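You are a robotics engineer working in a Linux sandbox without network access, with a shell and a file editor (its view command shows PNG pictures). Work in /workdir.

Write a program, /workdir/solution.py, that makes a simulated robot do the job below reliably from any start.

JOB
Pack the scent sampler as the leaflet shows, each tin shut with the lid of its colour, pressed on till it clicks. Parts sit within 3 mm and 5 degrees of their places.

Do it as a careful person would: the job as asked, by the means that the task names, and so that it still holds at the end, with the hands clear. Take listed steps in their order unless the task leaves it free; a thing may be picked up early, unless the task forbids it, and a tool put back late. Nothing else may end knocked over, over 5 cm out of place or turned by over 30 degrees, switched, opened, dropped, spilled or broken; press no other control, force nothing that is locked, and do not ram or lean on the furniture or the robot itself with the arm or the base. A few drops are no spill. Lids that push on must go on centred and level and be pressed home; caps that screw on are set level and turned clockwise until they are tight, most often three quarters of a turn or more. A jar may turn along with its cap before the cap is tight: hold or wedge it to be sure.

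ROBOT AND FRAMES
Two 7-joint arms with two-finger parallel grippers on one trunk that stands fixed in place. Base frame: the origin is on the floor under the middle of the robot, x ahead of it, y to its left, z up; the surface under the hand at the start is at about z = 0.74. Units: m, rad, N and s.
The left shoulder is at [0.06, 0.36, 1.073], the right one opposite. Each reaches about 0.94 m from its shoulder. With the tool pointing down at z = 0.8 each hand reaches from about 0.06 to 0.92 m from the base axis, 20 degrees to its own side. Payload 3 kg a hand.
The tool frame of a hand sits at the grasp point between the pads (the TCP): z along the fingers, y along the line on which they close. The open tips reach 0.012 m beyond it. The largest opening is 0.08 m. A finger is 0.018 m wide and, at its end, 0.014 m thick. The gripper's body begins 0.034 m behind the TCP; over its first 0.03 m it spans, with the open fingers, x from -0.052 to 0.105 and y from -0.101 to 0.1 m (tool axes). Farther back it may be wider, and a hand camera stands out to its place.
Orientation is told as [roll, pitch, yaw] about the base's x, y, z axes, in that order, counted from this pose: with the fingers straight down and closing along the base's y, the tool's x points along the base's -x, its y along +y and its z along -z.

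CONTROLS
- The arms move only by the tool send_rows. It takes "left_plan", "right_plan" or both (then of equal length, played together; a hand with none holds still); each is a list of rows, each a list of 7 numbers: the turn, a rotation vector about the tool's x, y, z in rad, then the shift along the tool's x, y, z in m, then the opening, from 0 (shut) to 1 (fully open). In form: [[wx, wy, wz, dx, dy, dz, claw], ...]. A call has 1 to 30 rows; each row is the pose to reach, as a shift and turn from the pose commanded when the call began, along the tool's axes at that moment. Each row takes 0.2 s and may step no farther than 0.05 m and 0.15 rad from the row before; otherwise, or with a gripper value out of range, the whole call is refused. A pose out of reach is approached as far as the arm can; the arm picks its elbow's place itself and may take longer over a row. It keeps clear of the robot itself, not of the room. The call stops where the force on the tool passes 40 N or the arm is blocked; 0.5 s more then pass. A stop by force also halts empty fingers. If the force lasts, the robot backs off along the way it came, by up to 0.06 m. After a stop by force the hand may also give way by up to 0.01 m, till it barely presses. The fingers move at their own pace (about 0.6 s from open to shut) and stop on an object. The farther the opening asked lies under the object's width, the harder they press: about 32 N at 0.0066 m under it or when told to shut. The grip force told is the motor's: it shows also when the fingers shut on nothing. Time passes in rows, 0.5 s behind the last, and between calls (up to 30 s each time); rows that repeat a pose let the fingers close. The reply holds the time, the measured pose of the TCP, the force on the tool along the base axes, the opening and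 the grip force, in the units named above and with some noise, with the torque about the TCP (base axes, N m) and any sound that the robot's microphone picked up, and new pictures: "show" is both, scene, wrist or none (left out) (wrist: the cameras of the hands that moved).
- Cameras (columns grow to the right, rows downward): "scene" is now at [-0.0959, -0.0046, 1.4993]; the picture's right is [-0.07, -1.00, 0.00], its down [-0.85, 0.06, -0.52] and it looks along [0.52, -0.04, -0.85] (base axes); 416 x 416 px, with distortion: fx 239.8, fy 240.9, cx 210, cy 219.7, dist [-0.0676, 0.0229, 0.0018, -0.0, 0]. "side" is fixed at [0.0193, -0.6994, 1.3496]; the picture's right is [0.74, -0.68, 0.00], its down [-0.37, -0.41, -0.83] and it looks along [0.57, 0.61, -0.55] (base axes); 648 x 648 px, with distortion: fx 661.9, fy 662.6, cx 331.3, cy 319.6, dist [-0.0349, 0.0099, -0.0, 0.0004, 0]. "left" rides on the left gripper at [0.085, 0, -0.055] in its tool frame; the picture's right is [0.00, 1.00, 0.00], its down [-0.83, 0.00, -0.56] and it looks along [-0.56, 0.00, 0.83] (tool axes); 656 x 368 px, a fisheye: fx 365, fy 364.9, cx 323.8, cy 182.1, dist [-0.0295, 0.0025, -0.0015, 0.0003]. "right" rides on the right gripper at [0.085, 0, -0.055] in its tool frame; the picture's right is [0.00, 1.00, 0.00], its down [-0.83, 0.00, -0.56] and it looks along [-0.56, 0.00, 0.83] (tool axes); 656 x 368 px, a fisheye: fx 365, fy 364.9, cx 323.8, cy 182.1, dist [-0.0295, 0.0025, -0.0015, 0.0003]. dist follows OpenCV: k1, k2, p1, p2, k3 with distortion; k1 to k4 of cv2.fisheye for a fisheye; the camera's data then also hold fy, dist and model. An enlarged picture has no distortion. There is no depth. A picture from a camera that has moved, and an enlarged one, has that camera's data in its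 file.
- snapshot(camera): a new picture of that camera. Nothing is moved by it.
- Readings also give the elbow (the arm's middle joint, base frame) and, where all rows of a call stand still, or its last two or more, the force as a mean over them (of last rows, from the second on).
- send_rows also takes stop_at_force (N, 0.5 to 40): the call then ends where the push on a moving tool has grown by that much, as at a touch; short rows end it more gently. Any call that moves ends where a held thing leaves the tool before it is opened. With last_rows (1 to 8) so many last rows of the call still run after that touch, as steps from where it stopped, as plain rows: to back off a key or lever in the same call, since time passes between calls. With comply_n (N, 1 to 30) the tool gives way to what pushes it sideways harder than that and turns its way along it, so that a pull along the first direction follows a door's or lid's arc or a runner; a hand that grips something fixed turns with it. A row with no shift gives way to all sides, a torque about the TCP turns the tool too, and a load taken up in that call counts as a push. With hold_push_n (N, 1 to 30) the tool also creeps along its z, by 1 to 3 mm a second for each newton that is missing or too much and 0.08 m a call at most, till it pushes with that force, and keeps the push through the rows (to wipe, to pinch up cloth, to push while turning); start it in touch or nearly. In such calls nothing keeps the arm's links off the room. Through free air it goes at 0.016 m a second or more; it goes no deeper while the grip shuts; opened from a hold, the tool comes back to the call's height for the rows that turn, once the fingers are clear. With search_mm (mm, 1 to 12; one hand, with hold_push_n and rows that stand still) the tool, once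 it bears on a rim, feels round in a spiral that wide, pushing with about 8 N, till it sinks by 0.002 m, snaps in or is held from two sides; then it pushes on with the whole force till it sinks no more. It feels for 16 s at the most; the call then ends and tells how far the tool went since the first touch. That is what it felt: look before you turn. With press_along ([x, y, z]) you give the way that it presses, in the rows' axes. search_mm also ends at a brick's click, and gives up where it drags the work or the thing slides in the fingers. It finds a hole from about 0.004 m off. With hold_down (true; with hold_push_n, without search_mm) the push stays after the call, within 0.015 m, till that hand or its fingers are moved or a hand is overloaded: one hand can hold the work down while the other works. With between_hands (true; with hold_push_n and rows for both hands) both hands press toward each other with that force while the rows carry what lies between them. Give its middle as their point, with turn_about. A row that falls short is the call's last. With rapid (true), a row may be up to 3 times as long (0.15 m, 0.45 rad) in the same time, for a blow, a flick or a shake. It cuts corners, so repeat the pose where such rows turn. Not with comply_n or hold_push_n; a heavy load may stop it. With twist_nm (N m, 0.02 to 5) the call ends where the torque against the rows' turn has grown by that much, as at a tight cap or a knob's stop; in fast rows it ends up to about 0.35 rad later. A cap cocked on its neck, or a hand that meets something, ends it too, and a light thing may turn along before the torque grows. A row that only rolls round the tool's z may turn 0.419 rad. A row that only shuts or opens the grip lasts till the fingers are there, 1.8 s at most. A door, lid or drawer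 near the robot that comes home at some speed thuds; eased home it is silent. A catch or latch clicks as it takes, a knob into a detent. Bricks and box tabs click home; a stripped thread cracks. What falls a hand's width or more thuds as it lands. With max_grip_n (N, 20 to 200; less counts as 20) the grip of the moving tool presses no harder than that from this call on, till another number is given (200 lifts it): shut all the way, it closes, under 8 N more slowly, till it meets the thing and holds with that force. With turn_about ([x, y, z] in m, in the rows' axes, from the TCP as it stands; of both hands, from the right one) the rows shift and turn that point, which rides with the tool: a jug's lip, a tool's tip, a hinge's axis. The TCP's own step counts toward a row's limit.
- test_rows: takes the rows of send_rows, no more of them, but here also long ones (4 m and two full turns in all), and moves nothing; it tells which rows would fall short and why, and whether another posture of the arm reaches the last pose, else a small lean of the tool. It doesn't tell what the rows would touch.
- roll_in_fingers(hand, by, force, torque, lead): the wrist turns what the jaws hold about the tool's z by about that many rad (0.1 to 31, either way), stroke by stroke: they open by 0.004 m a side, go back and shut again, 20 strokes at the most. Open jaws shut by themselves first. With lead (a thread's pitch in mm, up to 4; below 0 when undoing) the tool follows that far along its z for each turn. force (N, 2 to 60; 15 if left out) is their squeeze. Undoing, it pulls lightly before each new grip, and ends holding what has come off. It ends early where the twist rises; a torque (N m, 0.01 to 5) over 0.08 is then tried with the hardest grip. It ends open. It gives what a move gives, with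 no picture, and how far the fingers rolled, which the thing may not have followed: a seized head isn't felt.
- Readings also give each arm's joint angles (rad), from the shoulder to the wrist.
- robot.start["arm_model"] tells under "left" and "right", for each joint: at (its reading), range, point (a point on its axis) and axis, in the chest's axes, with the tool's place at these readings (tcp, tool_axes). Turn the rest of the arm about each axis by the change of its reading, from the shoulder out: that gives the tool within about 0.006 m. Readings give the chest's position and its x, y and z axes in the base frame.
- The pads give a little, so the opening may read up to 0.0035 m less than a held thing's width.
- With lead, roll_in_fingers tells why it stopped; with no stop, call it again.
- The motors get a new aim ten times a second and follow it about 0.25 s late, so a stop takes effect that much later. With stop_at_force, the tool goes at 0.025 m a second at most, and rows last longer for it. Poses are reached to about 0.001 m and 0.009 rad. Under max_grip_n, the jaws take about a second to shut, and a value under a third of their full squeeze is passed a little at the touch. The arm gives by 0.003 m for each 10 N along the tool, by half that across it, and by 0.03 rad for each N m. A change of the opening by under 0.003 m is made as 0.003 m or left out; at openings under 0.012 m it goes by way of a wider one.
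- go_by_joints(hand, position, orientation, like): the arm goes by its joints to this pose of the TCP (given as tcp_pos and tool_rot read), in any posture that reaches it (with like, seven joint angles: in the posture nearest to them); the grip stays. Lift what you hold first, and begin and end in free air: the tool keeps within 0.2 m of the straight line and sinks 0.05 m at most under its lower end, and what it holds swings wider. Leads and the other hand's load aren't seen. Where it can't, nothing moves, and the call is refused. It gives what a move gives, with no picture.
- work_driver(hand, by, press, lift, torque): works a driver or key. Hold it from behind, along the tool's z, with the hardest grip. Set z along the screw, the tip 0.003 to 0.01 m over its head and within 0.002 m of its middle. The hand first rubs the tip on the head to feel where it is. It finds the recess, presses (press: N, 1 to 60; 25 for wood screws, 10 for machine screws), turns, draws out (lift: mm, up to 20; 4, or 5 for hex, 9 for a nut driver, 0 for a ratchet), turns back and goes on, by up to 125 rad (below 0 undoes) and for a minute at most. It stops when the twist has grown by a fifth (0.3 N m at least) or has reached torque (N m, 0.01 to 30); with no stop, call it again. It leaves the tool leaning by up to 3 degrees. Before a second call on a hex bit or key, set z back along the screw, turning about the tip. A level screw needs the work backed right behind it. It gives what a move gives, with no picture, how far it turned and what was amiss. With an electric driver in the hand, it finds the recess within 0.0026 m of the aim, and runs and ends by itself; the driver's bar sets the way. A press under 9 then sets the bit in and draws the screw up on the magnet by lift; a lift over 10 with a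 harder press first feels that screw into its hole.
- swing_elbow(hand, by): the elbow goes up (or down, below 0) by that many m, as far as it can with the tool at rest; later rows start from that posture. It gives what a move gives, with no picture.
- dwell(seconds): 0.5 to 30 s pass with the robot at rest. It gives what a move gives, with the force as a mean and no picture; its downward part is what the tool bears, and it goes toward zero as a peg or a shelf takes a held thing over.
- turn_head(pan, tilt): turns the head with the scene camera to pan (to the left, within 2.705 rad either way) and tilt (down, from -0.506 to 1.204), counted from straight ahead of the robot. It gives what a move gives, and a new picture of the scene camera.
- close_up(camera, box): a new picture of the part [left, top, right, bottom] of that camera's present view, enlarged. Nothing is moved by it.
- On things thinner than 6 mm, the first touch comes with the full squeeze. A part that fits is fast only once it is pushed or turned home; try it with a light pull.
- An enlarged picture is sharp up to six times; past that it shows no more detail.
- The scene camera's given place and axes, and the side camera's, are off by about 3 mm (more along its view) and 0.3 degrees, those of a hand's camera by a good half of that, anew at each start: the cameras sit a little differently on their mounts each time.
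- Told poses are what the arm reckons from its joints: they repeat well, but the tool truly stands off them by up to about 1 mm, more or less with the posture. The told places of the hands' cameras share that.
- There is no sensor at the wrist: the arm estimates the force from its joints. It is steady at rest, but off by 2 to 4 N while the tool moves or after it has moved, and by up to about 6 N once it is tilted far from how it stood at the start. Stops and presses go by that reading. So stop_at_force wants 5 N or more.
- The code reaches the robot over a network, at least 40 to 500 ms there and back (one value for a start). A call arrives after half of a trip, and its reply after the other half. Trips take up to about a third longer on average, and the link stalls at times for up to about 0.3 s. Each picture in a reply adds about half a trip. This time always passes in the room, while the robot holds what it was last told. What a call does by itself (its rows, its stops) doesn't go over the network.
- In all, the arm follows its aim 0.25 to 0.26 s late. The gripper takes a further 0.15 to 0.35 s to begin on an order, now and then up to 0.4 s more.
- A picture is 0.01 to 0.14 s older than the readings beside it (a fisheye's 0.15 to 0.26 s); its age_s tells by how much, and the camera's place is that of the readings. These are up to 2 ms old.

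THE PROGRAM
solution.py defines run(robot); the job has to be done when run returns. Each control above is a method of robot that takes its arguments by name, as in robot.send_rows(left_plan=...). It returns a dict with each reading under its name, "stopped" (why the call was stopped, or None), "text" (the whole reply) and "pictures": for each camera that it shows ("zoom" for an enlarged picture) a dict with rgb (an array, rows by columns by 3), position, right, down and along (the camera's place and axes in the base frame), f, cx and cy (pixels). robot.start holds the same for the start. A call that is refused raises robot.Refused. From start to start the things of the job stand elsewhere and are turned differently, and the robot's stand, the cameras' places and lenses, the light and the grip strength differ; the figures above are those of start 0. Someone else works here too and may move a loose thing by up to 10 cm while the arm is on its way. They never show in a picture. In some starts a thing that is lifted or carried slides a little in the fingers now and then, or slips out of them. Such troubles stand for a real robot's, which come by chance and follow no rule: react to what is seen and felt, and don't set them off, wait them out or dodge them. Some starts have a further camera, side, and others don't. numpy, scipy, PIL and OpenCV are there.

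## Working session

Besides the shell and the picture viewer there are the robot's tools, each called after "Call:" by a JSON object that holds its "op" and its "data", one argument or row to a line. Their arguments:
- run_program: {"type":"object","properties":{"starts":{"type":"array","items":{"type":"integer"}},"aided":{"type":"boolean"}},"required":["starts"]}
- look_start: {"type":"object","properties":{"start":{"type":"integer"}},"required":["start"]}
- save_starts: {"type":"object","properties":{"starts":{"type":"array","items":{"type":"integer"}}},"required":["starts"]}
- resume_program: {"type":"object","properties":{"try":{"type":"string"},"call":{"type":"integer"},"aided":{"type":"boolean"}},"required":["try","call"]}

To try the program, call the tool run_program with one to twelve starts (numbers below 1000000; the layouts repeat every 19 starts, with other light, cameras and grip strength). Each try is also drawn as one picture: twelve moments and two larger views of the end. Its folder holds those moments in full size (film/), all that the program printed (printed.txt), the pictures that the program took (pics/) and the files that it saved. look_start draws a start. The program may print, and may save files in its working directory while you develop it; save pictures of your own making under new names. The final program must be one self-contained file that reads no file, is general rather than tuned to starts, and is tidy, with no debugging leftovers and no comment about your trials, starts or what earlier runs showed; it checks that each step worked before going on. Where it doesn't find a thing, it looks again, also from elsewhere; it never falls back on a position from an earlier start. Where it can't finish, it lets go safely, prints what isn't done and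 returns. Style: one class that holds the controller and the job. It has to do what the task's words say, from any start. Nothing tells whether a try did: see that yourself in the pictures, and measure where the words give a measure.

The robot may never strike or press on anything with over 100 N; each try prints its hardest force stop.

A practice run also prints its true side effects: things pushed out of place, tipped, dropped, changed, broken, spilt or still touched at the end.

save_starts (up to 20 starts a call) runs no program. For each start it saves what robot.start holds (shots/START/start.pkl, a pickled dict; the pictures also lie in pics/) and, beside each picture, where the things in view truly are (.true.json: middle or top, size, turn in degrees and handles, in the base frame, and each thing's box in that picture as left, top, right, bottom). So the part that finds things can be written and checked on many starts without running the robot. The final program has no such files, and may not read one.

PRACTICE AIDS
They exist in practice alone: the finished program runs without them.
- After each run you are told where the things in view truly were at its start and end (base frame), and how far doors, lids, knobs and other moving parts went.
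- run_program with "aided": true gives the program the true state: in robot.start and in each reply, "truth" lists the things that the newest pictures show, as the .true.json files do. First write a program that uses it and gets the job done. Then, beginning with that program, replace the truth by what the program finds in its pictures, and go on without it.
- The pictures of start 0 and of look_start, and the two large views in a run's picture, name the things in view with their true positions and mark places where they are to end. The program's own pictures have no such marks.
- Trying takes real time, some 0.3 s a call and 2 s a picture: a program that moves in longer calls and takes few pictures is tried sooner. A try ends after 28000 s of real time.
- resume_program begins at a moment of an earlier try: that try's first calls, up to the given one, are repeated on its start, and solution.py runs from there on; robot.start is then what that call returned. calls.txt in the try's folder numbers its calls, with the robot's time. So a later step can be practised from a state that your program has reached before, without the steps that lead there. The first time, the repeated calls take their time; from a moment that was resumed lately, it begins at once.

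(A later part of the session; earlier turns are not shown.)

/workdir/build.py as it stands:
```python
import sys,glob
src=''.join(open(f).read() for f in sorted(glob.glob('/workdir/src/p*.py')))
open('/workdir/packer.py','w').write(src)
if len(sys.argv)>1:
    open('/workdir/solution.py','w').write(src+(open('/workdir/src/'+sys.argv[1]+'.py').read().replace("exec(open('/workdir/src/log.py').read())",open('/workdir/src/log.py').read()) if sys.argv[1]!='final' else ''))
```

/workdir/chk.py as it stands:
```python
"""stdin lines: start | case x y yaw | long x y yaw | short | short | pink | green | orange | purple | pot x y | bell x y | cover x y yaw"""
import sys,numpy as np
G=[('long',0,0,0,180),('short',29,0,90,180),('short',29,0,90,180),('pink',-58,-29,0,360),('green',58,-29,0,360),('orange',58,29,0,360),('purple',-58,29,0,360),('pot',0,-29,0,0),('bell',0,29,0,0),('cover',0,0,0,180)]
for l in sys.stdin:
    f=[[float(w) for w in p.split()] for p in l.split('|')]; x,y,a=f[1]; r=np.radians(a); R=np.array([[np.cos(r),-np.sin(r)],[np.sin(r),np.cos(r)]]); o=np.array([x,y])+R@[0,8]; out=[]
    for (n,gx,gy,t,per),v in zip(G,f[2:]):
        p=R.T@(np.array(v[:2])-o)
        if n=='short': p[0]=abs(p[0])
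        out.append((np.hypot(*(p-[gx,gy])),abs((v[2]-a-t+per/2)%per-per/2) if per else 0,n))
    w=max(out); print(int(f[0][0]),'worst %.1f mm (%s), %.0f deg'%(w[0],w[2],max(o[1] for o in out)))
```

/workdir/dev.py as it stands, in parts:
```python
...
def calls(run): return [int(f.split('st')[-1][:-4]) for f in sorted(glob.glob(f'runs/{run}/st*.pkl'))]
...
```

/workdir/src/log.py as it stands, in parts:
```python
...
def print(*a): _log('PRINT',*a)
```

View /workdir/v/leaflets.png

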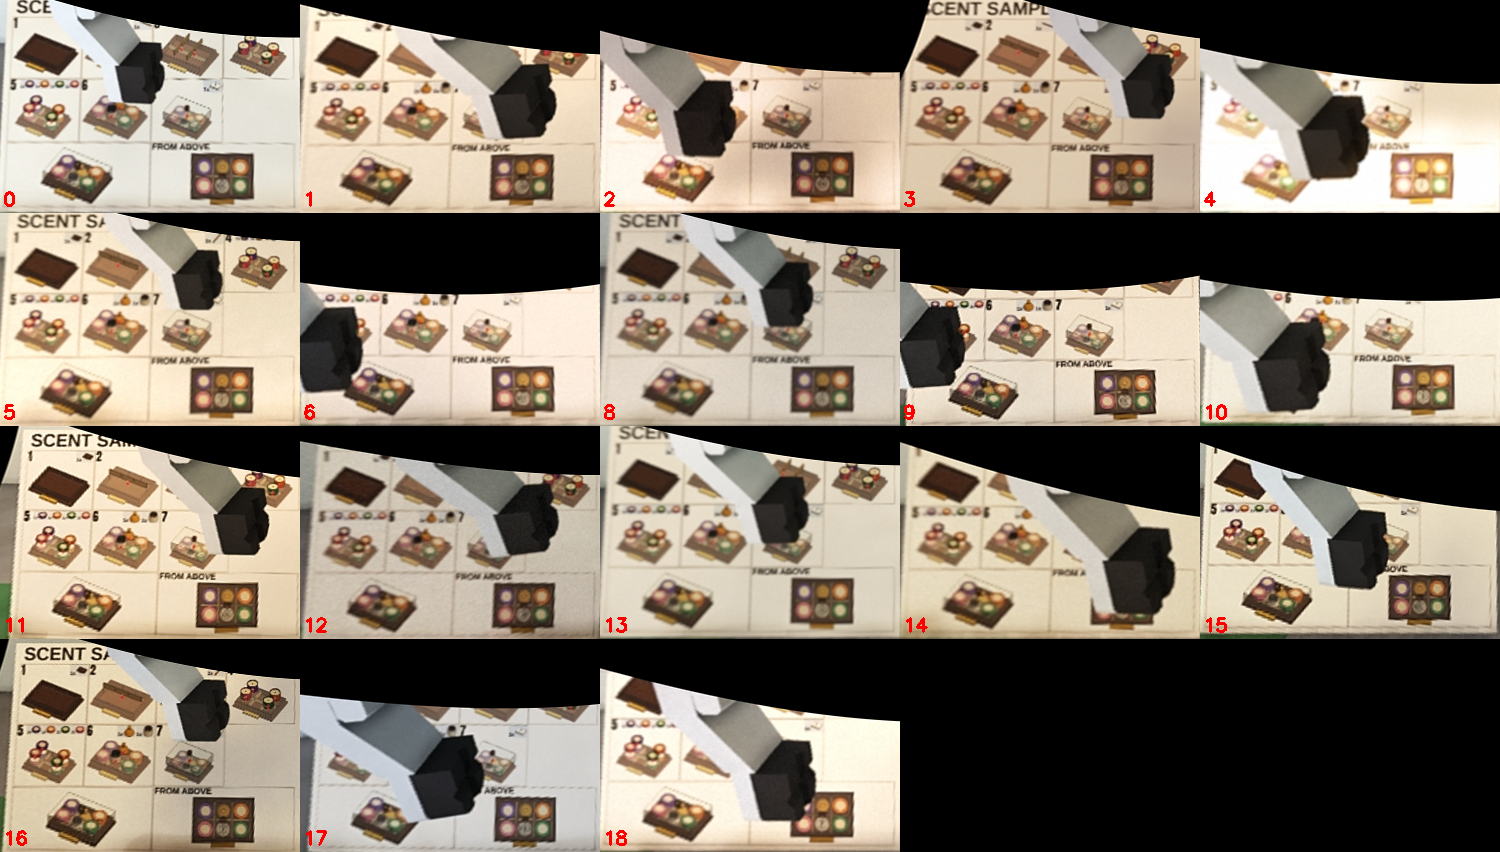

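Call:
{"op": "run_program", "data": {
  "starts": [1012,1013,1014,1015,1016,1017,1018]
}}

```text
start 1012: the program ran to its end; ended at 1157 s after 501 calls; force stops 0; side effects: none; picture: runs/029_start1012/film.png
truly, at the start (base frame, m): sampler case middle [0.565, -0.092, 0.767], turned -90.0 degrees; long divider middle [0.493, -0.362, 0.769], turned -90.0 degrees; short divider middle [0.413, -0.362, 0.769], turned -90.0 degrees; short divider middle [0.453, -0.362, 0.769], turned -90.0 degrees; pink tin middle [0.714, 0.269, 0.765], turned -106.0 degrees; green tin middle [0.547, 0.152, 0.77], turned -76.0 degrees; orange tin middle [0.628, 0.253, 0.77], turned -90.0 degrees; purple tin middle [0.67, 0.054, 0.77], turned 136.0 degrees; match pot middle [0.543, 0.243, 0.772], turned -26.0 degrees; snuffer bell middle [0.584, 0.081, 0.772], turned -169.0 degrees; case cover middle [0.608, -0.372, 0.787], turned -90.0 degrees; pink lid middle [0.433, 0.088, 0.757], turned -90.0 degrees; green lid middle [0.398, 0.25, 0.757], turned 123.0 degrees; orange lid middle [0.433, 0.003, 0.757], turned -90.0 degrees; purple lid middle [0.433, 0.173, 0.757], turned -90.0 degrees; divider stand middle [0.453, -0.362, 0.758], turned -90.0 degrees
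truly, at the end (base frame, m): sampler case middle [0.565, -0.092, 0.767], turned -90.0 degrees; long divider middle [0.573, -0.092, 0.771], turned -90.0 degrees; short divider middle [0.573, -0.12, 0.771], turned 0.0 degrees; short divider middle [0.572, -0.063, 0.771], turned 0.0 degrees; pink tin middle [0.543, -0.034, 0.778], turned -90.0 degrees; green tin middle [0.543, -0.149, 0.778], turned -90.0 degrees; orange tin middle [0.601, -0.149, 0.778], turned -90.0 degrees; purple tin middle [0.602, -0.034, 0.778], turned -89.0 degrees; match pot middle [0.544, -0.092, 0.78], turned -29.0 degrees; snuffer bell middle [0.601, -0.091, 0.78], turned -168.0 degrees; case cover middle [0.574, -0.092, 0.795], turned -90.0 degrees; pink lid middle [0.543, -0.034, 0.794], turned -90.0 degrees; green lid middle [0.543, -0.149, 0.794], turned 123.0 degrees; orange lid middle [0.601, -0.149, 0.794], turned -92.0 degrees; purple lid middle [0.602, -0.034, 0.794], turned -89.0 degrees; divider stand middle [0.451, -0.362, 0.758], turned -90.0 degrees
Trying again: the purple tin is no longer there

start 1013: the program ran to its end; ended at 1091 s after 534 calls; force stops 0; side effects: none; picture: runs/029_start1013/film.png
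truly, at the start (base frame, m): sampler case middle [0.746, -0.177, 0.767], turned -89.0 degrees; long divider middle [0.643, -0.462, 0.769], turned -90.0 degrees; short divider middle [0.563, -0.462, 0.769], turned -90.0 degrees; short divider middle [0.603, -0.462, 0.769], turned -90.0 degrees; pink tin middle [0.688, 0.153, 0.77], turned -90.0 degrees; green tin middle [0.688, 0.068, 0.77], turned -90.0 degrees; orange tin middle [0.816, 0.153, 0.77], turned -44.0 degrees; purple tin middle [0.807, 0.05, 0.77], turned 8.0 degrees; match pot middle [0.688, -0.022, 0.772], turned -90.0 degrees; snuffer bell middle [0.778, -0.022, 0.772], turned -90.0 degrees; case cover middle [0.758, -0.472, 0.787], turned -90.0 degrees; pink lid middle [0.583, -0.012, 0.757], turned -90.0 degrees; green lid middle [0.583, 0.158, 0.757], turned -90.0 degrees; orange lid middle [0.541, -0.093, 0.757], turned -4.0 degrees; purple lid middle [0.607, 0.069, 0.757], turned -26.0 degrees; divider stand middle [0.603, -0.462, 0.758], turned -90.0 degrees
truly, at the end (base frame, m): sampler case middle [0.746, -0.178, 0.767], turned -89.0 degrees; long divider middle [0.754, -0.178, 0.771], turned -90.0 degrees; short divider middle [0.754, -0.149, 0.771], turned 1.0 degrees; short divider middle [0.755, -0.207, 0.771], turned 0.0 degrees; pink tin middle [0.723, -0.12, 0.778], turned -90.0 degrees; green tin middle [0.724, -0.236, 0.778], turned -89.0 degrees; orange tin middle [0.782, -0.235, 0.778], turned -88.0 degrees; purple tin middle [0.781, -0.119, 0.778], turned -92.0 degrees; match pot middle [0.724, -0.179, 0.78], turned -90.0 degrees; snuffer bell middle [0.782, -0.178, 0.78], turned -90.0 degrees; case cover middle [0.753, -0.179, 0.795], turned -90.0 degrees; pink lid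 middle [0.723, -0.12, 0.794], turned -91.0 degrees; green lid middle [0.724, -0.236, 0.794], turned -89.0 degrees; orange lid middle [0.782, -0.235, 0.794], turned -3.0 degrees; purple lid middle [0.781, -0.119, 0.794], turned -29.0 degrees; divider stand middle [0.603, -0.462, 0.758], turned -90.0 degrees
Trying again: the fingers met something beside the long divider

start 1014: the program ran to its end; ended at 1559 s after 700 calls; force stops 0; side effects: none; picture: runs/029_start1014/film.png
truly, at the start (base frame, m): sampler case middle [0.615, -0.042, 0.767], turned -90.0 degrees; long divider middle [0.543, -0.312, 0.769], turned -90.0 degrees; short divider middle [0.463, -0.312, 0.769], turned -90.0 degrees; short divider middle [0.503, -0.312, 0.769], turned -90.0 degrees; pink tin middle [0.588, 0.303, 0.77], turned -90.0 degrees; green tin middle [0.588, 0.218, 0.77], turned -90.0 degrees; orange tin middle [0.678, 0.303, 0.77], turned -90.0 degrees; purple tin middle [0.704, 0.206, 0.77], turned 120.0 degrees; match pot middle [0.569, 0.112, 0.772], turned 57.0 degrees; snuffer bell middle [0.678, 0.128, 0.772], turned -90.0 degrees; case cover middle [0.74, -0.363, 0.787], turned 164.0 degrees; pink lid middle [0.483, 0.138, 0.757], turned -90.0 degrees; green lid middle [0.483, 0.308, 0.757], turned -90.0 degrees; orange lid middle [0.483, 0.053, 0.757], turned -90.0 degrees; purple lid middle [0.447, 0.224, 0.757], turned -148.0 degrees; divider stand middle [0.503, -0.312, 0.758], turned -90.0 degrees
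truly, at the end (base frame, m): sampler case middle [0.614, -0.041, 0.767], turned -90.0 degrees; long divider middle [0.622, -0.041, 0.771], turned -90.0 degrees; short divider middle [0.622, -0.071, 0.771], turned 180.0 degrees; short divider middle [0.623, -0.013, 0.771], turned 180.0 degrees; pink tin middle [0.592, 0.016, 0.778], turned -91.0 degrees; green tin middle [0.593, -0.1, 0.778], turned -90.0 degrees; orange tin middle [0.65, -0.1, 0.778], turned -90.0 degrees; purple tin middle [0.651, 0.016, 0.778], turned -91.0 degrees; match pot middle [0.592, -0.042, 0.78], turned 60.0 degrees; snuffer bell middle [0.651, -0.042, 0.78], turned -106.0 degrees; case cover middle [0.621, -0.042, 0.795], turned -90.0 degrees; pink lid middle [0.592, 0.016, 0.794], turned -91.0 degrees; green lid middle [0.593, -0.1, 0.794], turned -93.0 degrees; orange lid middle [0.65, -0.1, 0.794], turned -92.0 degrees; purple lid middle [0.651, 0.016, 0.794], turned -145.0 degrees; divider stand middle [0.499, -0.312, 0.758], turned -90.0 degrees
Trying again: the fingers met something beside the first short divider
Trying again: the orange tin slipped out
Trying again: the snuffer bell does not go into its place
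Trying again: the snuffer bell does not go into its place

start 1015: the program ran to its end; ended at 1007 s after 492 calls; force stops 0; side effects: none; picture: runs/029_start1015/film.png
truly, at the start (base frame, m): sampler case middle [0.565, -0.092, 0.767], turned -90.0 degrees; long divider middle [0.493, -0.362, 0.769], turned -90.0 degrees; short divider middle [0.413, -0.362, 0.769], turned -90.0 degrees; short divider middle [0.453, -0.362, 0.769], turned -90.0 degrees; pink tin middle [0.538, 0.253, 0.77], turned -90.0 degrees; green tin middle [0.538, 0.168, 0.77], turned -90.0 degrees; orange tin middle [0.677, 0.259, 0.77], turned -69.0 degrees; purple tin middle [0.656, 0.146, 0.77], turned 104.0 degrees; match pot middle [0.559, 0.096, 0.772], turned 8.0 degrees; snuffer bell middle [0.628, 0.078, 0.772], turned -90.0 degrees; case cover middle [0.67, -0.443, 0.785], turned 15.0 degrees; pink lid middle [0.433, 0.088, 0.757], turned -90.0 degrees; green lid middle [0.435, 0.271, 0.757], turned 77.0 degrees; orange lid middle [0.419, 0.008, 0.757], turned -30.0 degrees; purple lid middle [0.433, 0.173, 0.757], turned -90.0 degrees; sampler board middle [0.533, -0.092, 0.746], turned -90.0 degrees
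truly, at the end (base frame, m): sampler case middle [0.565, -0.092, 0.767], turned -90.0 degrees; long divider middle [0.574, -0.092, 0.771], turned -90.0 degrees; short divider middle [0.574, -0.121, 0.771], turned 0.0 degrees; short divider middle [0.574, -0.063, 0.771], turned 0.0 degrees; pink tin middle [0.544, -0.033, 0.778], turned -91.0 degrees; green tin middle [0.543, -0.149, 0.778], turned -89.0 degrees; orange tin middle [0.602, -0.15, 0.778], turned -91.0 degrees; purple tin middle [0.603, -0.036, 0.778], turned -89.0 degrees; match pot middle [0.544, -0.092, 0.78], turned 8.0 degrees; snuffer bell middle [0.601, -0.092, 0.78], turned -94.0 degrees; case cover middle [0.574, -0.092, 0.795], turned 90.0 degrees; pink lid middle [0.544, -0.033, 0.794], turned -90.0 degrees; green lid middle [0.543, -0.149, 0.794], turned 77.0 degrees; orange lid middle [0.602, -0.15, 0.794], turned -34.0 degrees; purple lid middle [0.603, -0.036, 0.794], turned -91.0 degrees; divider stand middle [0.45, -0.362, 0.758], turned -90.0 degrees

start 1016: the program ran to its end; ended at 1119 s after 492 calls; force stops 1, the hardest at 40 N; side effects: none; picture: runs/029_start1016/film.png
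truly, at the start (base frame, m): sampler case middle [0.688, -0.2, 0.767], turned -74.0 degrees; long divider middle [0.593, -0.462, 0.769], turned -90.0 degrees; short divider middle [0.513, -0.462, 0.769], turned -90.0 degrees; short divider middle [0.553, -0.462, 0.769], turned -90.0 degrees; pink tin middle [0.638, 0.153, 0.77], turned -90.0 degrees; green tin middle [0.649, 0.066, 0.77], turned -36.0 degrees; orange tin middle [0.728, 0.153, 0.77], turned -90.0 degrees; purple tin middle [0.728, 0.068, 0.77], turned -90.0 degrees; match pot middle [0.795, 0.082, 0.772], turned -81.0 degrees; snuffer bell middle [0.778, -0.023, 0.772], turned 89.0 degrees; case cover middle [0.711, -0.523, 0.787], turned 82.0 degrees; pink lid middle [0.637, -0.034, 0.757], turned -75.0 degrees; green lid middle [0.527, 0.127, 0.757], turned 35.0 degrees; orange lid middle [0.533, -0.097, 0.757], turned -90.0 degrees; purple lid middle [0.545, 0.001, 0.757], turned 133.0 degrees; divider stand middle [0.553, -0.462, 0.758], turned -90.0 degrees
truly, at the end (base frame, m): sampler case middle [0.689, -0.2, 0.767], turned -74.0 degrees; long divider middle [0.697, -0.198, 0.771], turned -74.0 degrees; short divider middle [0.688, -0.17, 0.771], turned 16.0 degrees; short divider middle [0.705, -0.226, 0.771], turned 16.0 degrees; pink tin middle [0.652, -0.151, 0.778], turned -74.0 degrees; green tin middle [0.684, -0.262, 0.778], turned -73.0 degrees; orange tin middle [0.741, -0.247, 0.778], turned -73.0 degrees; purple tin middle [0.708, -0.135, 0.778], turned -74.0 degrees; match pot middle [0.668, -0.206, 0.78], turned -83.0 degrees; snuffer bell middle [0.725, -0.191, 0.78], turned 91.0 degrees; case cover middle [0.696, -0.197, 0.795], turned 106.0 degrees; pink lid middle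 [0.652, -0.151, 0.794], turned -74.0 degrees; green lid middle [0.684, -0.262, 0.794], turned 35.0 degrees; orange lid middle [0.741, -0.247, 0.794], turned -86.0 degrees; purple lid middle [0.708, -0.135, 0.794], turned 136.0 degrees; divider stand middle [0.554, -0.462, 0.758], turned -90.0 degrees

start 1017: the program ran to its end; ended at 1096 s after 536 calls; force stops 0; side effects: none; picture: runs/029_start1017/film.png
truly, at the start (base frame, m): sampler case middle [0.715, -0.192, 0.767], turned -90.0 degrees; long divider middle [0.643, -0.462, 0.769], turned -90.0 degrees; short divider middle [0.563, -0.462, 0.769], turned -90.0 degrees; short divider middle [0.603, -0.462, 0.769], turned -90.0 degrees; pink tin middle [0.656, 0.153, 0.77], turned 62.0 degrees; green tin middle [0.704, 0.067, 0.77], turned 167.0 degrees; orange tin middle [0.787, 0.15, 0.77], turned 86.0 degrees; purple tin middle [0.844, 0.068, 0.77], turned 107.0 degrees; match pot middle [0.688, -0.022, 0.772], turned -90.0 degrees; snuffer bell middle [0.83, -0.05, 0.772], turned -158.0 degrees; case cover middle [0.817, -0.511, 0.787], turned -161.0 degrees; pink lid middle [0.583, -0.012, 0.757], turned -90.0 degrees; green lid middle [0.539, 0.164, 0.757], turned -87.0 degrees; orange lid middle [0.542, -0.093, 0.757], turned -159.0 degrees; purple lid middle [0.583, 0.073, 0.757], turned -90.0 degrees; divider stand middle [0.603, -0.462, 0.758], turned -90.0 degrees
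truly, at the end (base frame, m): sampler case middle [0.715, -0.192, 0.767], turned -90.0 degrees; long divider middle [0.724, -0.193, 0.771], turned -90.0 degrees; short divider middle [0.724, -0.221, 0.771], turned 0.0 degrees; short divider middle [0.724, -0.164, 0.771], turned 0.0 degrees; pink tin middle [0.693, -0.134, 0.778], turned -91.0 degrees; green tin middle [0.693, -0.252, 0.778], turned -90.0 degrees; orange tin middle [0.751, -0.251, 0.778], turned -90.0 degrees; purple tin middle [0.752, -0.135, 0.778], turned -90.0 degrees; match pot middle [0.694, -0.193, 0.78], turned -87.0 degrees; snuffer bell middle [0.752, -0.194, 0.78], turned -159.0 degrees; case cover middle [0.724, -0.192, 0.795], turned -90.0 degrees; pink lid middle [0.693, -0.134, 0.794], turned -91.0 degrees; green lid middle [0.693, -0.252, 0.794], turned -88.0 degrees; orange lid middle [0.751, -0.251, 0.794], turned -160.0 degrees; purple lid middle [0.752, -0.135, 0.794], turned -90.0 degrees; divider stand middle [0.603, -0.462, 0.758], turned -90.0 degrees

start 1018: the program ran to its end; ended at 956 s after 475 calls; force stops 0; side effects: none; picture: runs/029_start1018/film.png
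truly, at the start (base frame, m): sampler case middle [0.632, 0.024, 0.767], turned 5.0 degrees; long divider middle [0.543, -0.262, 0.769], turned -90.0 degrees; short divider middle [0.463, -0.262, 0.769], turned -90.0 degrees; short divider middle [0.503, -0.262, 0.769], turned -90.0 degrees; pink tin middle [0.588, 0.353, 0.77], turned -90.0 degrees; green tin middle [0.609, 0.266, 0.77], turned 0.0 degrees; orange tin middle [0.722, 0.354, 0.77], turned 80.0 degrees; purple tin middle [0.719, 0.263, 0.77], turned -65.0 degrees; match pot middle [0.564, 0.167, 0.772], turned 176.0 degrees; snuffer bell middle [0.667, 0.162, 0.772], turned -36.0 degrees; case cover middle [0.658, -0.272, 0.787], turned -90.0 degrees; pink lid middle [0.449, 0.191, 0.757], turned 11.0 degrees; green lid middle [0.483, 0.358, 0.757], turned -90.0 degrees; orange lid middle [0.483, 0.103, 0.757], turned -90.0 degrees; purple lid middle [0.499, 0.282, 0.757], turned 56.0 degrees; sampler board middle [0.583, 0.008, 0.746], turned -90.0 degrees
truly, at the end (base frame, m): sampler case middle [0.632, 0.024, 0.767], turned 5.0 degrees; long divider middle [0.632, 0.032, 0.771], turned -175.0 degrees; short divider middle [0.66, 0.035, 0.771], turned -85.0 degrees; short divider middle [0.603, 0.029, 0.771], turned -85.0 degrees; pink tin middle [0.576, -0.003, 0.778], turned 5.0 degrees; green tin middle [0.692, 0.009, 0.778], turned 5.0 degrees; orange tin middle [0.686, 0.065, 0.778], turned 6.0 degrees; purple tin middle [0.571, 0.055, 0.778], turned 4.0 degrees; match pot middle [0.633, 0.002, 0.78], turned -178.0 degrees; snuffer bell middle [0.628, 0.061, 0.78], turned -32.0 degrees; case cover middle [0.632, 0.033, 0.795], turned 5.0 degrees; pink lid middle [0.576, -0.003,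 0.794], turned 15.0 degrees; green lid middle [0.692, 0.009, 0.794], turned -115.0 degrees; orange lid middle [0.686, 0.065, 0.794], turned -86.0 degrees; purple lid middle [0.571, 0.055, 0.794], turned 46.0 degrees; divider stand middle [0.499, -0.262, 0.758], turned -89.0 degrees
```

```bash
cd /workdir && python chk.py <<'E'
1012|565 -92 -90|573 -92 -90|573 -120 0|572 -63 0|543 -34 -90|543 -149 -90|601 -149 -90|602 -34 -89|544 -92|601 -91|574 -92 -90
1013|746 -178 -89|754 -178 -90|754 -149 1|755 -207 0|723 -120 -90|724 -236 -89|782 -235 -88|781 -119 -92|724 -179|782 -178|753 -179 -90
1014|614 -41 -90|622 -41 -90|622 -71 180|623 -13 180|592 16 -91|593 -100 -90|650 -100 -90|651 16 -91|592 -42|651 -42|621 -42 -90
1015|565 -92 -90|574 -92 -90|574 -121 0|574 -63 0|544 -33 -91|543 -149 -89|602 -150 -91|603 -36 -89|544 -92|601 -92|574 -92 90
1016|689 -200 -74|697 -198 -74|688 -170 16|705 -226 16|652 -151 -74|684 -262 -73|741 -247 -73|708 -135 -74|668 -206|725 -191|696 -197 106
1017|715 -192 -90|724 -193 -90|724 -221 0|724 -164 0|693 -134 -91|693 -252 -90|751 -251 -90|752 -135 -90|694 -193|752 -194|724 -192 -90
1018|632 24 5|632 32 -175|660 35 -85|603 29 -85|576 -3 5|692 9 5|686 65 6|571 55 4|633 2|628 61|632 33 5
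E
head -20 runs/029_start1016/calls.txt; grep -v 'send_rows$\|close_up$\|snapshot$' runs/029_start1016/calls.txt | head; ls runs/029_start1014/pics | wc -l; ls runs/029_start1014/pics | tail -70 | tr '\n' ' '
```

```text
1012 worst 1.4 mm (orange), 1 deg
1013 worst 2.0 mm (green), 3 deg
1014 worst 1.4 mm (orange), 1 deg
1015 worst 2.2 mm (purple), 1 deg
1016 worst 1.5 mm (orange), 1 deg
1017 worst 2.2 mm (green), 1 deg
1018 worst 1.4 mm (pot), 1 deg
1 0.8 s snapshot
2 1.4 s snapshot
3 4.0 s send_rows
4 4.2 s snapshot
5 7.1 s send_rows
6 7.4 s snapshot
7 11.6 s send_rows
8 14.7 s send_rows
9 14.9 s snapshot
10 17.8 s send_rows
11 18.0 s snapshot
12 51.2 s send_rows
13 51.5 s snapshot
14 52.0 s close_up
15 56.5 s send_rows
16 60.3 s send_rows
17 60.5 s close_up
18 67.3 s send_rows
19 71.2 s send_rows
20 75.3 s send_rows
450
639_zoom.json 639_zoom.png 650_left.json 650_left.png 651_zoom.json 651_zoom.png 654_zoom.json 654_zoom.png 657_zoom.json 657_zoom.png 662_left.json 662_left.png 663_zoom.json 663_zoom.png 665_left.json 665_left.png 666_zoom.json 666_zoom.png 671_left.json 671_left.png 672_zoom.json 672_zoom.png 677_left.json 677_left.png 678_zoom.json 678_zoom.png 683_zoom.json 683_zoom.png 694_left.json 694_left.png 695_zoom.json 695_zoom.png 698_zoom.json 698_zoom.png 704_zoom.json 704_zoom.png 709_right.json 709_right.png 710_zoom.json 710_zoom.png 716_right.json 716_right.png 717_zoom.json 717_zoom.png 721_zoom.json 721_zoom.png 724_right.json 724_right.png 725_zoom.json 725_zoom.png 728_zoom.json 728_zoom.png 731_right.json 731_right.png 732_zoom.json 732_zoom.png 735_zoom.json 735_zoom.png 738_zoom.json 738_zoom.png 744_right.json 744_right.png 745_zoom.json 745_zoom.png 752_right.json 752_right.png 753_zoom.json 753_zoom.png 756_zoom.json 756_zoom.png 
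```

```bash
cd /workdir && python - <<'E'
for run in ('029_start1016','029_start1014'):
    L=[l.split() for l in open(f'runs/{run}/calls.txt')]; t=0; out=[]
    for w in L:
        dt=float(w[1])-t; t=float(w[1]); out.append({'send_rows':'%.1f'%dt,'snapshot':'S','close_up':'Z%s\n'%w[0]}.get(w[3],w[3]))
    s=' '.join(out).split('\n'); print(run); print('\n'.join(l for l in s if len(l.split())>8))
E
```

```text
029_start1016
S S 2.6 S 2.9 S 4.2 3.1 S 2.9 S 33.2 S Z14
 3.8 3.6 1.4 1.8 4.2 2.4 4.0 1.4 S Z40
 3.2 2.1 1.4 2.0 1.4 2.4 2.1 1.4 3.5 1.5 1.8 4.1 2.4 4.1 1.4 S Z81
 3.9 2.1 1.3 1.6 1.4 2.4 3.5 1.4 1.7 4.3 2.8 4.1 1.4 S Z120
 4.4 2.9 2.4 2.4 1.8 1.8 4.1 S Z284
 4.3 2.9 2.4 1.8 1.8 4.1 1.5 S Z322
 4.1 2.9 2.4 2.5 1.8 1.8 4.2 1.4 S Z362
029_start1014
S S 3.0 S 2.8 S 4.3 2.2 S 2.9 S 33.1 S Z14
 4.3 3.5 1.4 1.8 4.1 1.6 4.1 1.4 S Z39
 3.3 3.5 1.4 1.7 4.2 1.2 4.1 1.3 S Z97
 3.4 2.3 1.4 2.0 1.4 1.9 1.4 2.0 1.4 2.4 1.4 2.0 1.4 2.4 1.3 2.1 1.4 2.5 1.4 2.2 S Z142
 3.4 2.3 1.4 2.1 1.3 3.6 1.2 1.8 4.1 1.6 4.1 1.4 S Z161
 3.0 2.1 1.4 3.2 1.4 4.0 2.6 4.1 1.8 Z220
 3.1 2.0 1.4 2.4 1.4 go_by_joints go_by_joints 3.4 Z256
 4.3 2.8 2.4 1.8 1.8 4.2 1.4 S Z385
 3.6 2.8 2.4 1.8 1.8 4.2 1.8 S Z423
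 3.5 2.9 2.4 1.7 1.8 4.2 1.8 S Z462
 3.9 2.8 2.4 1.8 1.7 4.2 1.8 S Z520
 3.5 3.2 1.4 1.8 1.6 4.0 2.0 4.2 2.1 S Z596
 3.4 3.4 1.4 1.8 1.6 4.1 2.0 4.2 2.2 S Z639
```

```bash
cd /workdir && python build.py log && python -c "import solution" && cmp packer.py final_v1.py && echo same
```

```text
same
```

Call:
{"op": "run_program", "data": {
  "starts": [1016,1014,1013,1004],
  "aided": true
}}

```text
start 1016: the program ran to its end; ended at 1155 s after 506 calls; force stops 0; side effects: none; picture: runs/030_start1016/film.png
truly, at the start (base frame, m): sampler case middle [0.688, -0.2, 0.767], turned -74.0 degrees; long divider middle [0.593, -0.462, 0.769], turned -90.0 degrees; short divider middle [0.513, -0.462, 0.769], turned -90.0 degrees; short divider middle [0.553, -0.462, 0.769], turned -90.0 degrees; pink tin middle [0.638, 0.153, 0.77], turned -90.0 degrees; green tin middle [0.649, 0.066, 0.77], turned -36.0 degrees; orange tin middle [0.728, 0.153, 0.77], turned -90.0 degrees; purple tin middle [0.728, 0.068, 0.77], turned -90.0 degrees; match pot middle [0.795, 0.082, 0.772], turned -81.0 degrees; snuffer bell middle [0.778, -0.023, 0.772], turned 89.0 degrees; case cover middle [0.711, -0.523, 0.787], turned 82.0 degrees; pink lid middle [0.637, -0.034, 0.757], turned -75.0 degrees; green lid middle [0.527, 0.127, 0.757], turned 35.0 degrees; orange lid middle [0.533, -0.097, 0.757], turned -90.0 degrees; purple lid middle [0.545, 0.001, 0.757], turned 133.0 degrees; divider stand middle [0.553, -0.462, 0.758], turned -90.0 degrees
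truly, at the end (base frame, m): sampler case middle [0.688, -0.2, 0.767], turned -74.0 degrees; long divider middle [0.696, -0.198, 0.771], turned -74.0 degrees; short divider middle [0.704, -0.226, 0.771], turned 16.0 degrees; short divider middle [0.688, -0.17, 0.771], turned 16.0 degrees; pink tin middle [0.65, -0.15, 0.778], turned -74.0 degrees; green tin middle [0.684, -0.262, 0.778], turned -73.0 degrees; orange tin middle [0.74, -0.246, 0.778], turned -73.0 degrees; purple tin middle [0.706, -0.135, 0.778], turned -74.0 degrees; match pot middle [0.668, -0.206, 0.78], turned -80.0 degrees; snuffer bell middle [0.723, -0.19, 0.78], turned 93.0 degrees; case cover middle [0.696, -0.198, 0.795], turned 106.0 degrees; pink lid middle [0.65, -0.15, 0.794], turned -74.0 degrees; green lid middle [0.684, -0.262, 0.794], turned 36.0 degrees; orange lid middle [0.74, -0.246, 0.794], turned -96.0 degrees; purple lid middle [0.706, -0.135, 0.794], turned 135.0 degrees; divider stand middle [0.554, -0.462, 0.758], turned -90.0 degrees

start 1014: the program ran to its end; ended at 1421 s after 639 calls; force stops 0; side effects: none; picture: runs/030_start1014/film.png
truly, at the start (base frame, m): sampler case middle [0.615, -0.042, 0.767], turned -90.0 degrees; long divider middle [0.543, -0.312, 0.769], turned -90.0 degrees; short divider middle [0.463, -0.312, 0.769], turned -90.0 degrees; short divider middle [0.503, -0.312, 0.769], turned -90.0 degrees; pink tin middle [0.588, 0.303, 0.77], turned -90.0 degrees; green tin middle [0.588, 0.218, 0.77], turned -90.0 degrees; orange tin middle [0.678, 0.303, 0.77], turned -90.0 degrees; purple tin middle [0.704, 0.206, 0.77], turned 120.0 degrees; match pot middle [0.569, 0.112, 0.772], turned 57.0 degrees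; snuffer bell middle [0.678, 0.128, 0.772], turned -90.0 degrees; case cover middle [0.74, -0.363, 0.787], turned 164.0 degrees; pink lid middle [0.483, 0.138, 0.757], turned -90.0 degrees; green lid middle [0.483, 0.308, 0.757], turned -90.0 degrees; orange lid middle [0.483, 0.053, 0.757], turned -90.0 degrees; purple lid middle [0.447, 0.224, 0.757], turned -148.0 degrees; divider stand middle [0.503, -0.312, 0.758], turned -90.0 degrees
truly, at the end (base frame, m): sampler case middle [0.615, -0.043, 0.767], turned -90.0 degrees; long divider middle [0.623, -0.043, 0.771], turned -90.0 degrees; short divider middle [0.623, -0.071, 0.771], turned 180.0 degrees; short divider middle [0.623, -0.014, 0.771], turned 180.0 degrees; pink tin middle [0.594, 0.014, 0.778], turned -91.0 degrees; green tin middle [0.593, -0.1, 0.778], turned -91.0 degrees; orange tin middle [0.653, -0.1, 0.778], turned -91.0 degrees; purple tin middle [0.652, 0.015, 0.778], turned -92.0 degrees; match pot middle [0.594, -0.043, 0.78], turned 56.0 degrees; snuffer bell middle [0.652, -0.043, 0.78], turned -98.0 degrees; case cover middle [0.622, -0.043, 0.795], turned -90.0 degrees; pink lid middle [0.594, 0.014, 0.794], turned -90.0 degrees; green lid middle [0.593, -0.1, 0.794], turned -92.0 degrees; orange lid middle [0.653, -0.1, 0.794], turned -89.0 degrees; purple lid middle [0.652, 0.015, 0.794], turned -150.0 degrees; divider stand middle [0.499, -0.312, 0.758], turned -90.0 degrees

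start 1013: the program ran to its end; ended at 1082 s after 530 calls; force stops 0; side effects: none; picture: runs/030_start1013/film.png
truly, at the start (base frame, m): sampler case middle [0.746, -0.177, 0.767], turned -89.0 degrees; long divider middle [0.643, -0.462, 0.769], turned -90.0 degrees; short divider middle [0.563, -0.462, 0.769], turned -90.0 degrees; short divider middle [0.603, -0.462, 0.769], turned -90.0 degrees; pink tin middle [0.688, 0.153, 0.77], turned -90.0 degrees; green tin middle [0.688, 0.068, 0.77], turned -90.0 degrees; orange tin middle [0.816, 0.153, 0.77], turned -44.0 degrees; purple tin middle [0.807, 0.05, 0.77], turned 8.0 degrees; match pot middle [0.688, -0.022, 0.772], turned -90.0 degrees; snuffer bell middle [0.778, -0.022, 0.772], turned -90.0 degrees; case cover middle [0.758, -0.472, 0.787], turned -90.0 degrees; pink lid middle [0.583, -0.012, 0.757], turned -90.0 degrees; green lid middle [0.583, 0.158, 0.757], turned -90.0 degrees; orange lid middle [0.541, -0.093, 0.757], turned -4.0 degrees; purple lid middle [0.607, 0.069, 0.757], turned -26.0 degrees; divider stand middle [0.603, -0.462, 0.758], turned -90.0 degrees
truly, at the end (base frame, m): sampler case middle [0.746, -0.177, 0.767], turned -89.0 degrees; long divider middle [0.755, -0.177, 0.771], turned -90.0 degrees; short divider middle [0.755, -0.205, 0.771], turned 1.0 degrees; short divider middle [0.755, -0.148, 0.771], turned 1.0 degrees; pink tin middle [0.724, -0.12, 0.778], turned -90.0 degrees; green tin middle [0.724, -0.235, 0.778], turned -86.0 degrees; orange tin middle [0.782, -0.234, 0.778], turned -89.0 degrees; purple tin middle [0.782, -0.119, 0.778], turned -89.0 degrees; match pot middle [0.725, -0.177, 0.78], turned -91.0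 degrees; snuffer bell middle [0.784, -0.176, 0.78], turned -88.0 degrees; case cover middle [0.755, -0.177, 0.795], turned -90.0 degrees; pink lid middle [0.724, -0.12, 0.794], turned -90.0 degrees; green lid middle [0.724, -0.235, 0.794], turned -87.0 degrees; orange lid middle [0.782, -0.234, 0.794], turned -2.0 degrees; purple lid middle [0.782, -0.119, 0.794], turned -27.0 degrees; divider stand middle [0.604, -0.462, 0.758], turned -90.0 degrees

start 1004: the program ran to its end; ended at 1296 s after 521 calls; force stops 0; side effects: none; picture: runs/030_start1004/film.png
truly, at the start (base frame, m): sampler case middle [0.618, -0.135, 0.767], turned -94.0 degrees; long divider middle [0.493, -0.362, 0.769], turned -90.0 degrees; short divider middle [0.413, -0.362, 0.769], turned -90.0 degrees; short divider middle [0.453, -0.362, 0.769], turned -90.0 degrees; pink tin middle [0.568, 0.256, 0.77], turned -59.0 degrees; green tin middle [0.515, 0.16, 0.77], turned 168.0 degrees; orange tin middle [0.675, 0.258, 0.77], turned 173.0 degrees; purple tin middle [0.628, 0.168, 0.77], turned -90.0 degrees; match pot middle [0.538, 0.078, 0.772], turned -90.0 degrees; snuffer bell middle [0.615, 0.076, 0.772], turned -99.0 degrees; case cover middle [0.639, -0.427, 0.787], turned 74.0 degrees; pink lid middle [0.464, 0.083, 0.757], turned 74.0 degrees; green lid middle [0.396, 0.248, 0.757], turned 17.0 degrees; orange lid middle [0.433, 0.003, 0.757], turned -90.0 degrees; purple lid middle [0.39, 0.165, 0.757], turned -107.0 degrees; napkin middle [0.725, 0.464, 0.763], its own corners [[0.628, 0.503, 0.741], [0.701, 0.411, 0.741], [0.681, 0.451, 0.794], [0.839, 0.449, 0.741]], 19% lying open
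truly, at the end (base frame, m): sampler case middle [0.618, -0.136, 0.767], turned -94.0 degrees; long divider middle [0.627, -0.136, 0.771], turned -94.0 degrees; short divider middle [0.624, -0.165, 0.771], turned -4.0 degrees; short divider middle [0.629, -0.107, 0.771], turned -4.0 degrees; pink tin middle [0.602, -0.076, 0.778], turned -95.0 degrees; green tin middle [0.592, -0.192, 0.778], turned -94.0 degrees; orange tin middle [0.65, -0.196, 0.778], turned -95.0 degrees; purple tin middle [0.66, -0.08, 0.778], turned -94.0 degrees; match pot middle [0.597, -0.134, 0.78], turned -94.0 degrees; snuffer bell middle [0.654, -0.138, 0.78], turned -102.0 degrees; case cover middle [0.627, -0.136, 0.795], turned 86.0 degrees; pink lid middle [0.602, -0.076, 0.794], turned 69.0 degrees; green lid middle [0.592, -0.192, 0.794], turned 14.0 degrees; orange lid middle [0.65, -0.196, 0.794], turned -95.0 degrees; purple lid middle [0.66, -0.08, 0.794], turned -111.0 degrees; divider stand middle [0.452, -0.362, 0.758], turned -90.0 degrees
```

```bash
cd /workdir && cp final_v1.py solution.py && md5sum solution.py && python sm.py '030*' && grep -h "call .*F\[" runs/030_start1016/log.txt | grep -v ' F \[' | cut -c1-140
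```

```text
b5431bfc939188cacffa531e0f9b695b  solution.py
030_start1004 | 11 lod R 0 | 42 fid R SHORT@62 -0 | 77 sed look_round@88 <se.73 t0/t0> R -0 | 135 put R 0 | 160 ort L 0 | 191 grt L -0 | 222 pit L [232 the pink tin is no longer there] <pi.91 t0/t0> L 0 | 260 pul L 1 snap | 299 orl R 1 snap | 341 grl L SHORT@350 [351 the right arm fell short] L 1 snap | 394 pil L 1 snap | 432 map L -0 | 458 snb L 0 | 491 coc R -0 work t 1296 cpu 176
030_start1013 | 11 lod R SHORT@30 2 | 45 fid R -0 | 79 sed R SHORT@99 1 | 114 put L-stage -0 R -0 | 161 ort L-stage -0 R -0 | 209 grt R -0 | 235 pit L -0 | 264 pul R 1 snap | 300 orl R 1 snap | 338 grl R [352 the green lid slipped out] look_round@355 <gr.87 t0/t0> R 1 snap | 403 pil R 1 snap | 439 map R 0 | 465 snb R 4 | 501 coc R 0 work t 1082 cpu 166
030_start1014 | 11 lod R -0 | 41 fid R 19 20 -0 | 78 sed R -0 | 111 put SHORT@112 L find_case_again@133 <ca.57 t0/t0> 0 | 150 ort L 0 | 181 grt L -0 | 208 pit L 0 | 234 pul L find_case_again@250 <ca.65 t0/t0> 2 snap | 279 orl L 1 snap | 317 grl L 2 snap NOT[2.4 0. 0.4] centre_tin@355 | 369 pil L 2 snap | 407 map L 2 | 433 snb L 6 5 5 [467 the snuffer bell does not go into its place] 5 L 5 5 1 NOT[3.6 0. 0. ] L 4 4 4 [544 the snuffer bell does not go into its place] 4 L 0 NOT[2.1 0. 1.3] | 587 orl NOT[2. 0. 1.3] centre_tin@594 | 608 coc R 1 work t 1421 cpu 211
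030_start1016 | 11 lod R SHORT@29 0 | 44 fid R SHORT@64 -0 | 79 sed R SHORT@99 -0 | 114 put R -1 | 139 ort L-stage -0 R 0 | 187 grt R -0 | 213 pit R [227 the pink tin slipped out] look_round@230 <pi.86 t0/t0> L -0 | 262 pul R 1 snap | 303 orl <or.91 t0/t0> R 1 snap | 339 grl R 0 snap | 379 pil R 1 snap | 416 map L -0 | 446 snb R -0 | 477 coc R -0 work t 1155 cpu 161
227  call stopped in row 8 (right hand): the held thing left the tool [642.7  37.3 831.1] F[1.8 0.6 0.1] []
294   call  [ 706.5 -135.5  812.4] F[ 2.   0.  18.8] []
295   call  [ 706.9 -135.6  811.4] F[ 1.4  0.3 27.3] ['heard: snap']
330   call  [ 740.6 -246.4  811.3] F[ 5.2  0.7 16.9] ['heard: snap']
369   call  [ 684.1 -261.3  812.3] F[ 1.8 -0.6 18.5] []
370   call  [ 683.8 -261.5  811.4] F[ 1.8 -0.1 26.8] ['heard: snap']
408   call  [ 649.4 -151.   811.4] F[ 1.4 -3.1 19.5] ['heard: snap']
```

```bash
cd /workdir && awk '($1>=128 && $1<=150) || ($1>=244 && $1<=258) || ($1>=433 && $1<=587)' runs/030_start1014/log.txt | grep -v 'refit case\|measure' | cut -c1-150
```

```text
128  close_on gap 46.6
133  refit purple tin e0.91 p0.97 n74 [652.7  13.8 849.4] y-89.4 t0.3 |err [-0.3 -1.2  2.4] y1 t0
133  find_case_again 
136   seek case s0.57 [614.2 -43.6 767. ] y-90.7 t0.0 |err [-0.8 -1.6  0. ] y-1 t0
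139  refit purple tin e0.78 p0.97 n76 [654.   13.7 848.3] y-89.5 t0.3 |err [ 1.  -0.3  1.3] y2 t1
141  set_down short by 0.3 off [0.2 0.1] turn [-0.   0.2  0.2]
150  refit purple tin e0.82 p0.88 n139 [652.2  14.4 777.7] y-89.9 t0.0 |err [ 0.2 -0.6 -0.3] y1 t0
150  is_in_place True [0.9 0.  5.3]
150 install orange tin
244  refit purple lid e0.92 p0.95 n63 [447.2 224.1 758.1] y1.5 t0.0 |err [0.2 0.1 1.1] y150 t0
246  close_on gap 52.0
250  refit purple lid e0.85 p0.90 n57 [657.2  19.7 865.4] y1.7 t0.2 |err [ 0.2 -0.3  1.4] y151 t0
250  find_case_again 
253   seek case s0.65 [613.7 -42.7 767. ] y-90.3 t0.0 |err [-1.3 -0.7  0. ] y-0 t0
256  refit purple lid e0.87 p0.86 n58 [651.1  14.4 865.3] y1.2 t0.1 |err [ 0.1 -0.6  1.3] y150 t0
256  refit purple tin e0.70 p0.52 n150 [652.1  14.  778.2] y-89.9 t0.0 |err [ 0.1 -1.   0.2] y1 t0
258  set_down short by 1.6 off [0.6 0.7] turn [0.  0.1 0.3]
433  refit match pot e0.84 p0.56 n87 [592.7 -42.8 780.2] y-0.0 t0.0 |err [-1.3  0.2  0.2] y-56 t0
433  is_in_place True [0.6 0.  0. ]
433 install snuffer bell
440  refit snuffer bell e0.81 p0.98 n48 [678.4 126.9 772.1] y-0.7 t0.0 |err [ 0.4 -1.1  0.1] y89 t0
440  refit snuffer bell e0.81 p0.82 n49 [677.7 128.2 772.1] y-0.7 t0.0 |err [-0.3  0.2  0.1] y89 t0
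440  refit snuffer bell e0.83 p0.90 n97 [678.  127.5 772.1] y-0.7 t0.0 |err [ 0.  -0.5  0.1] y89 t0
440  route left final=True cost 0.0 pick [678.  127.5 792. ] lean 0 yaw -46 drop [651.  -42.5 800. ] lean 0 yaw -45 room 24.4 6.0
443  refit snuffer bell e0.79 p0.97 n47 [678.5 127.1 772.6] y-0.7 t0.0 |err [ 0.5 -0.9  0.6] y89 t0
445  close_on gap 11.9
449  refit snuffer bell e0.83 p0.86 n33 [653.2 -40.9 853.2] y0.8 t4.8 |err [-1.8  1.1  3.2] y91 t1
452  refit snuffer bell e0.84 p0.86 n33 [651.  -43.4 850.2] y0.9 t0.1 |err [-1.   0.6  3.2] y91 t5
454  set_down short by 5.5 off [0.4 0.6] turn [0.1 0.1 0.2]
458  refit snuffer bell e0.83 p0.86 n33 [651.3 -43.6 849.9] y0.9 t0.1 |err [-1.7  1.4  3.9] y91 t5
460  set_down short by 5.2 off [-0.6 -0.7] turn [0.  0.1 0.2]
464  refit snuffer bell e0.83 p0.86 n33 [651.5 -43.1 849.7] y0.9 t0.1 |err [-1.5  0.9  3.7] y91 t5
466  set_down short by 5.2 off [0.4 0.1] turn [0.  0.1 0.2]
467  PRINT Trying again: the snuffer bell does not go into its place
467  let_go 
469   refit snuffer bell e0.86 p0.86 n33 [479.3 -14.  840.4] y1.2 t0.5 |err [-1.7  1.   3.4] y91 t5
471   set_down short by 5.0 off [-0.2 -0.2] turn [0.2 0.5 0.2]
483  refit snuffer bell e0.82 p0.89 n47 [480.  -10.9 772.2] y-0.0 t0.0 |err [-0.   0.1  0.2] y91 t0
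483  refit snuffer bell e0.83 p0.82 n47 [479.5 -10.1 772.1] y0.0 t0.0 |err [-0.5  0.9  0.1] y91 t0
483  refit snuffer bell e0.85 p0.85 n94 [479.8 -10.5 772.2] y-0.0 t0.0 |err [-0.2  0.5  0.2] y91 t0
483  route left final=True cost 0.0 pick [479.8 -10.5 792. ] lean 0 yaw -45 drop [651.5 -43.3 800. ] lean 0 yaw -45 room 24.4 6.0
486  refit snuffer bell e0.83 p0.90 n47 [480.1 -11.  772.4] y-0.0 t0.0 |err [ 0.1 -0.   0.4] y91 t0
488  close_on gap 12.1
492  refit snuffer bell e0.85 p0.89 n33 [650.2 -37.  853. ] y1.0 t4.5 |err [-1.8  1.   3. ] y92 t2
495  refit snuffer bell e0.83 p0.86 n33 [651.7 -43.1 849.5] y0.8 t0.3 |err [-1.3  0.9  3.5] y92 t4
497  set_down short by 4.7 off [-0.1 -0.4] turn [-0.3  0.2  0.2]
501  refit snuffer bell e0.83 p0.88 n35 [651.8 -43.4 849.5] y1.0 t0.1 |err [-1.2  0.6  3.5] y91 t4
503  set_down short by 4.7 off [0.1 0.5] turn [0.1 0.1 0.1]
507  refit snuffer bell e0.84 p0.87 n33 [651.6 -44.1 850.2] y1.0 t0.1 |err [-1.4  0.9  3.2] y92 t4
509  set_down short by 1.1 off [-0.1 -0.1] turn [ 0.1 -0.   0. ]
517  refit snuffer bell e0.77 p0.68 n87 [653.8 -45.3 780.6] y-0.4 t0.0 |err [-1.2 -0.3  0.6] y93 t0
517  is_in_place False [3.6 0.  0. ]
517  route left final=True cost 0.0 pick [653.8 -45.3 800. ] lean 0 yaw -60 drop [651.2 -42.8 800. ] lean 0 yaw -60 room 6.0 6.0
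520  refit snuffer bell e0.71 p0.59 n42 [654.5 -45.9 780.4] y-0.4 t0.0 |err [-0.5 -0.9  0.4] y93 t0
522  close_on gap 11.7
526  refit snuffer bell e0.84 p0.98 n33 [650.3 -41.  852.5] y1.0 t4.6 |err [-0.7  1.   2.5] y94 t0
529  refit snuffer bell e0.83 p0.98 n33 [651.3 -43.7 850.6] y0.9 t0.1 |err [-0.7  1.3  2.6] y94 t5
531  set_down short by 4.4 off [-0.5 -1. ] turn [ 0.1  0.  -0. ]
535  refit snuffer bell e0.82 p0.98 n33 [650.8 -43.3 850.3] y0.6 t0.2 |err [-1.2  0.7  3.3] y94 t5
537  set_down short by 4.1 off [0.8 0.5] turn [-0.3  0.  -0.1]
541  refit snuffer bell e0.83 p0.98 n33 [650.3 -42.6 849.6] y0.7 t0.2 |err [-0.7  1.4  2.6] y94 t5
543  set_down short by 4.0 off [-0.4 -0.7] turn [0.1 0.1 0.5]
544  PRINT Trying again: the snuffer bell does not go into its place
544  let_go 
546   refit snuffer bell e0.82 p0.97 n34 [478.9 -13.9 839.6] y31.3 t0.4 |err [-1.1  0.1  2.6] y94 t5
548   set_down short by 3.5 off [ 0.3 -0.5] turn [-0.2 -0.3  0.3]
560  refit snuffer bell e0.82 p0.98 n49 [480.5 -11.1 772.2] y30.0 t0.0 |err [ 0.5 -1.1  0.2] y93 t0
560  refit snuffer bell e0.83 p0.93 n47 [480.3 -10.  772.1] y30.0 t0.0 |err [ 0.3 -0.   0.1] y93 t0
560  refit snuffer bell e0.85 p0.95 n96 [480.4 -10.6 772.1] y30.0 t0.0 |err [ 0.4 -0.6  0.1] y93 t0
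560  route left final=True cost 0.6 pick [480.4 -10.6 792. ] lean 0 yaw 30 drop [651.3 -42.8 800. ] lean 0 yaw -0 room 24.6 4.7
564  refit snuffer bell e0.83 p0.93 n47 [480.7 -11.  772.4] y30.0 t0.0 |err [ 0.7 -1.   0.4] y93 t0
566  close_on gap 12.1
570  refit snuffer bell e0.82 p0.78 n35 [650.7 -39.7 850.9] y1.1 t2.2 |err [-1.3 -0.7  1.9] y98 t1
572  set_down short by 0.4 off [-0.6 -0.7] turn [ 0.3 -0.1  0.1]
580  refit snuffer bell e0.76 p0.52 n78 [651.7 -43.  780.6] y-0.3 t0.0 |err [-0.3 -1.   0.6] y98 t0
580  is_in_place True [0.1 0.  0. ]
580 inspect 
587  refit purple lid e0.81 p0.98 n130 [651.7  15.3 795.3] y0.3 t0.0 |err [-0.3  0.3  1.3] y150 t0
587  is_in_place True [0.6 0.  5.3]
587  refit orange lid e0.79 p0.98 n125 [ 649.4 -101.1  795.3] y0.0 t0.0 |err [-0.6 -0.1  1.3] y89 t0
587  is_in_place False [2.1 0.  1.3]
587  install orange lid
```

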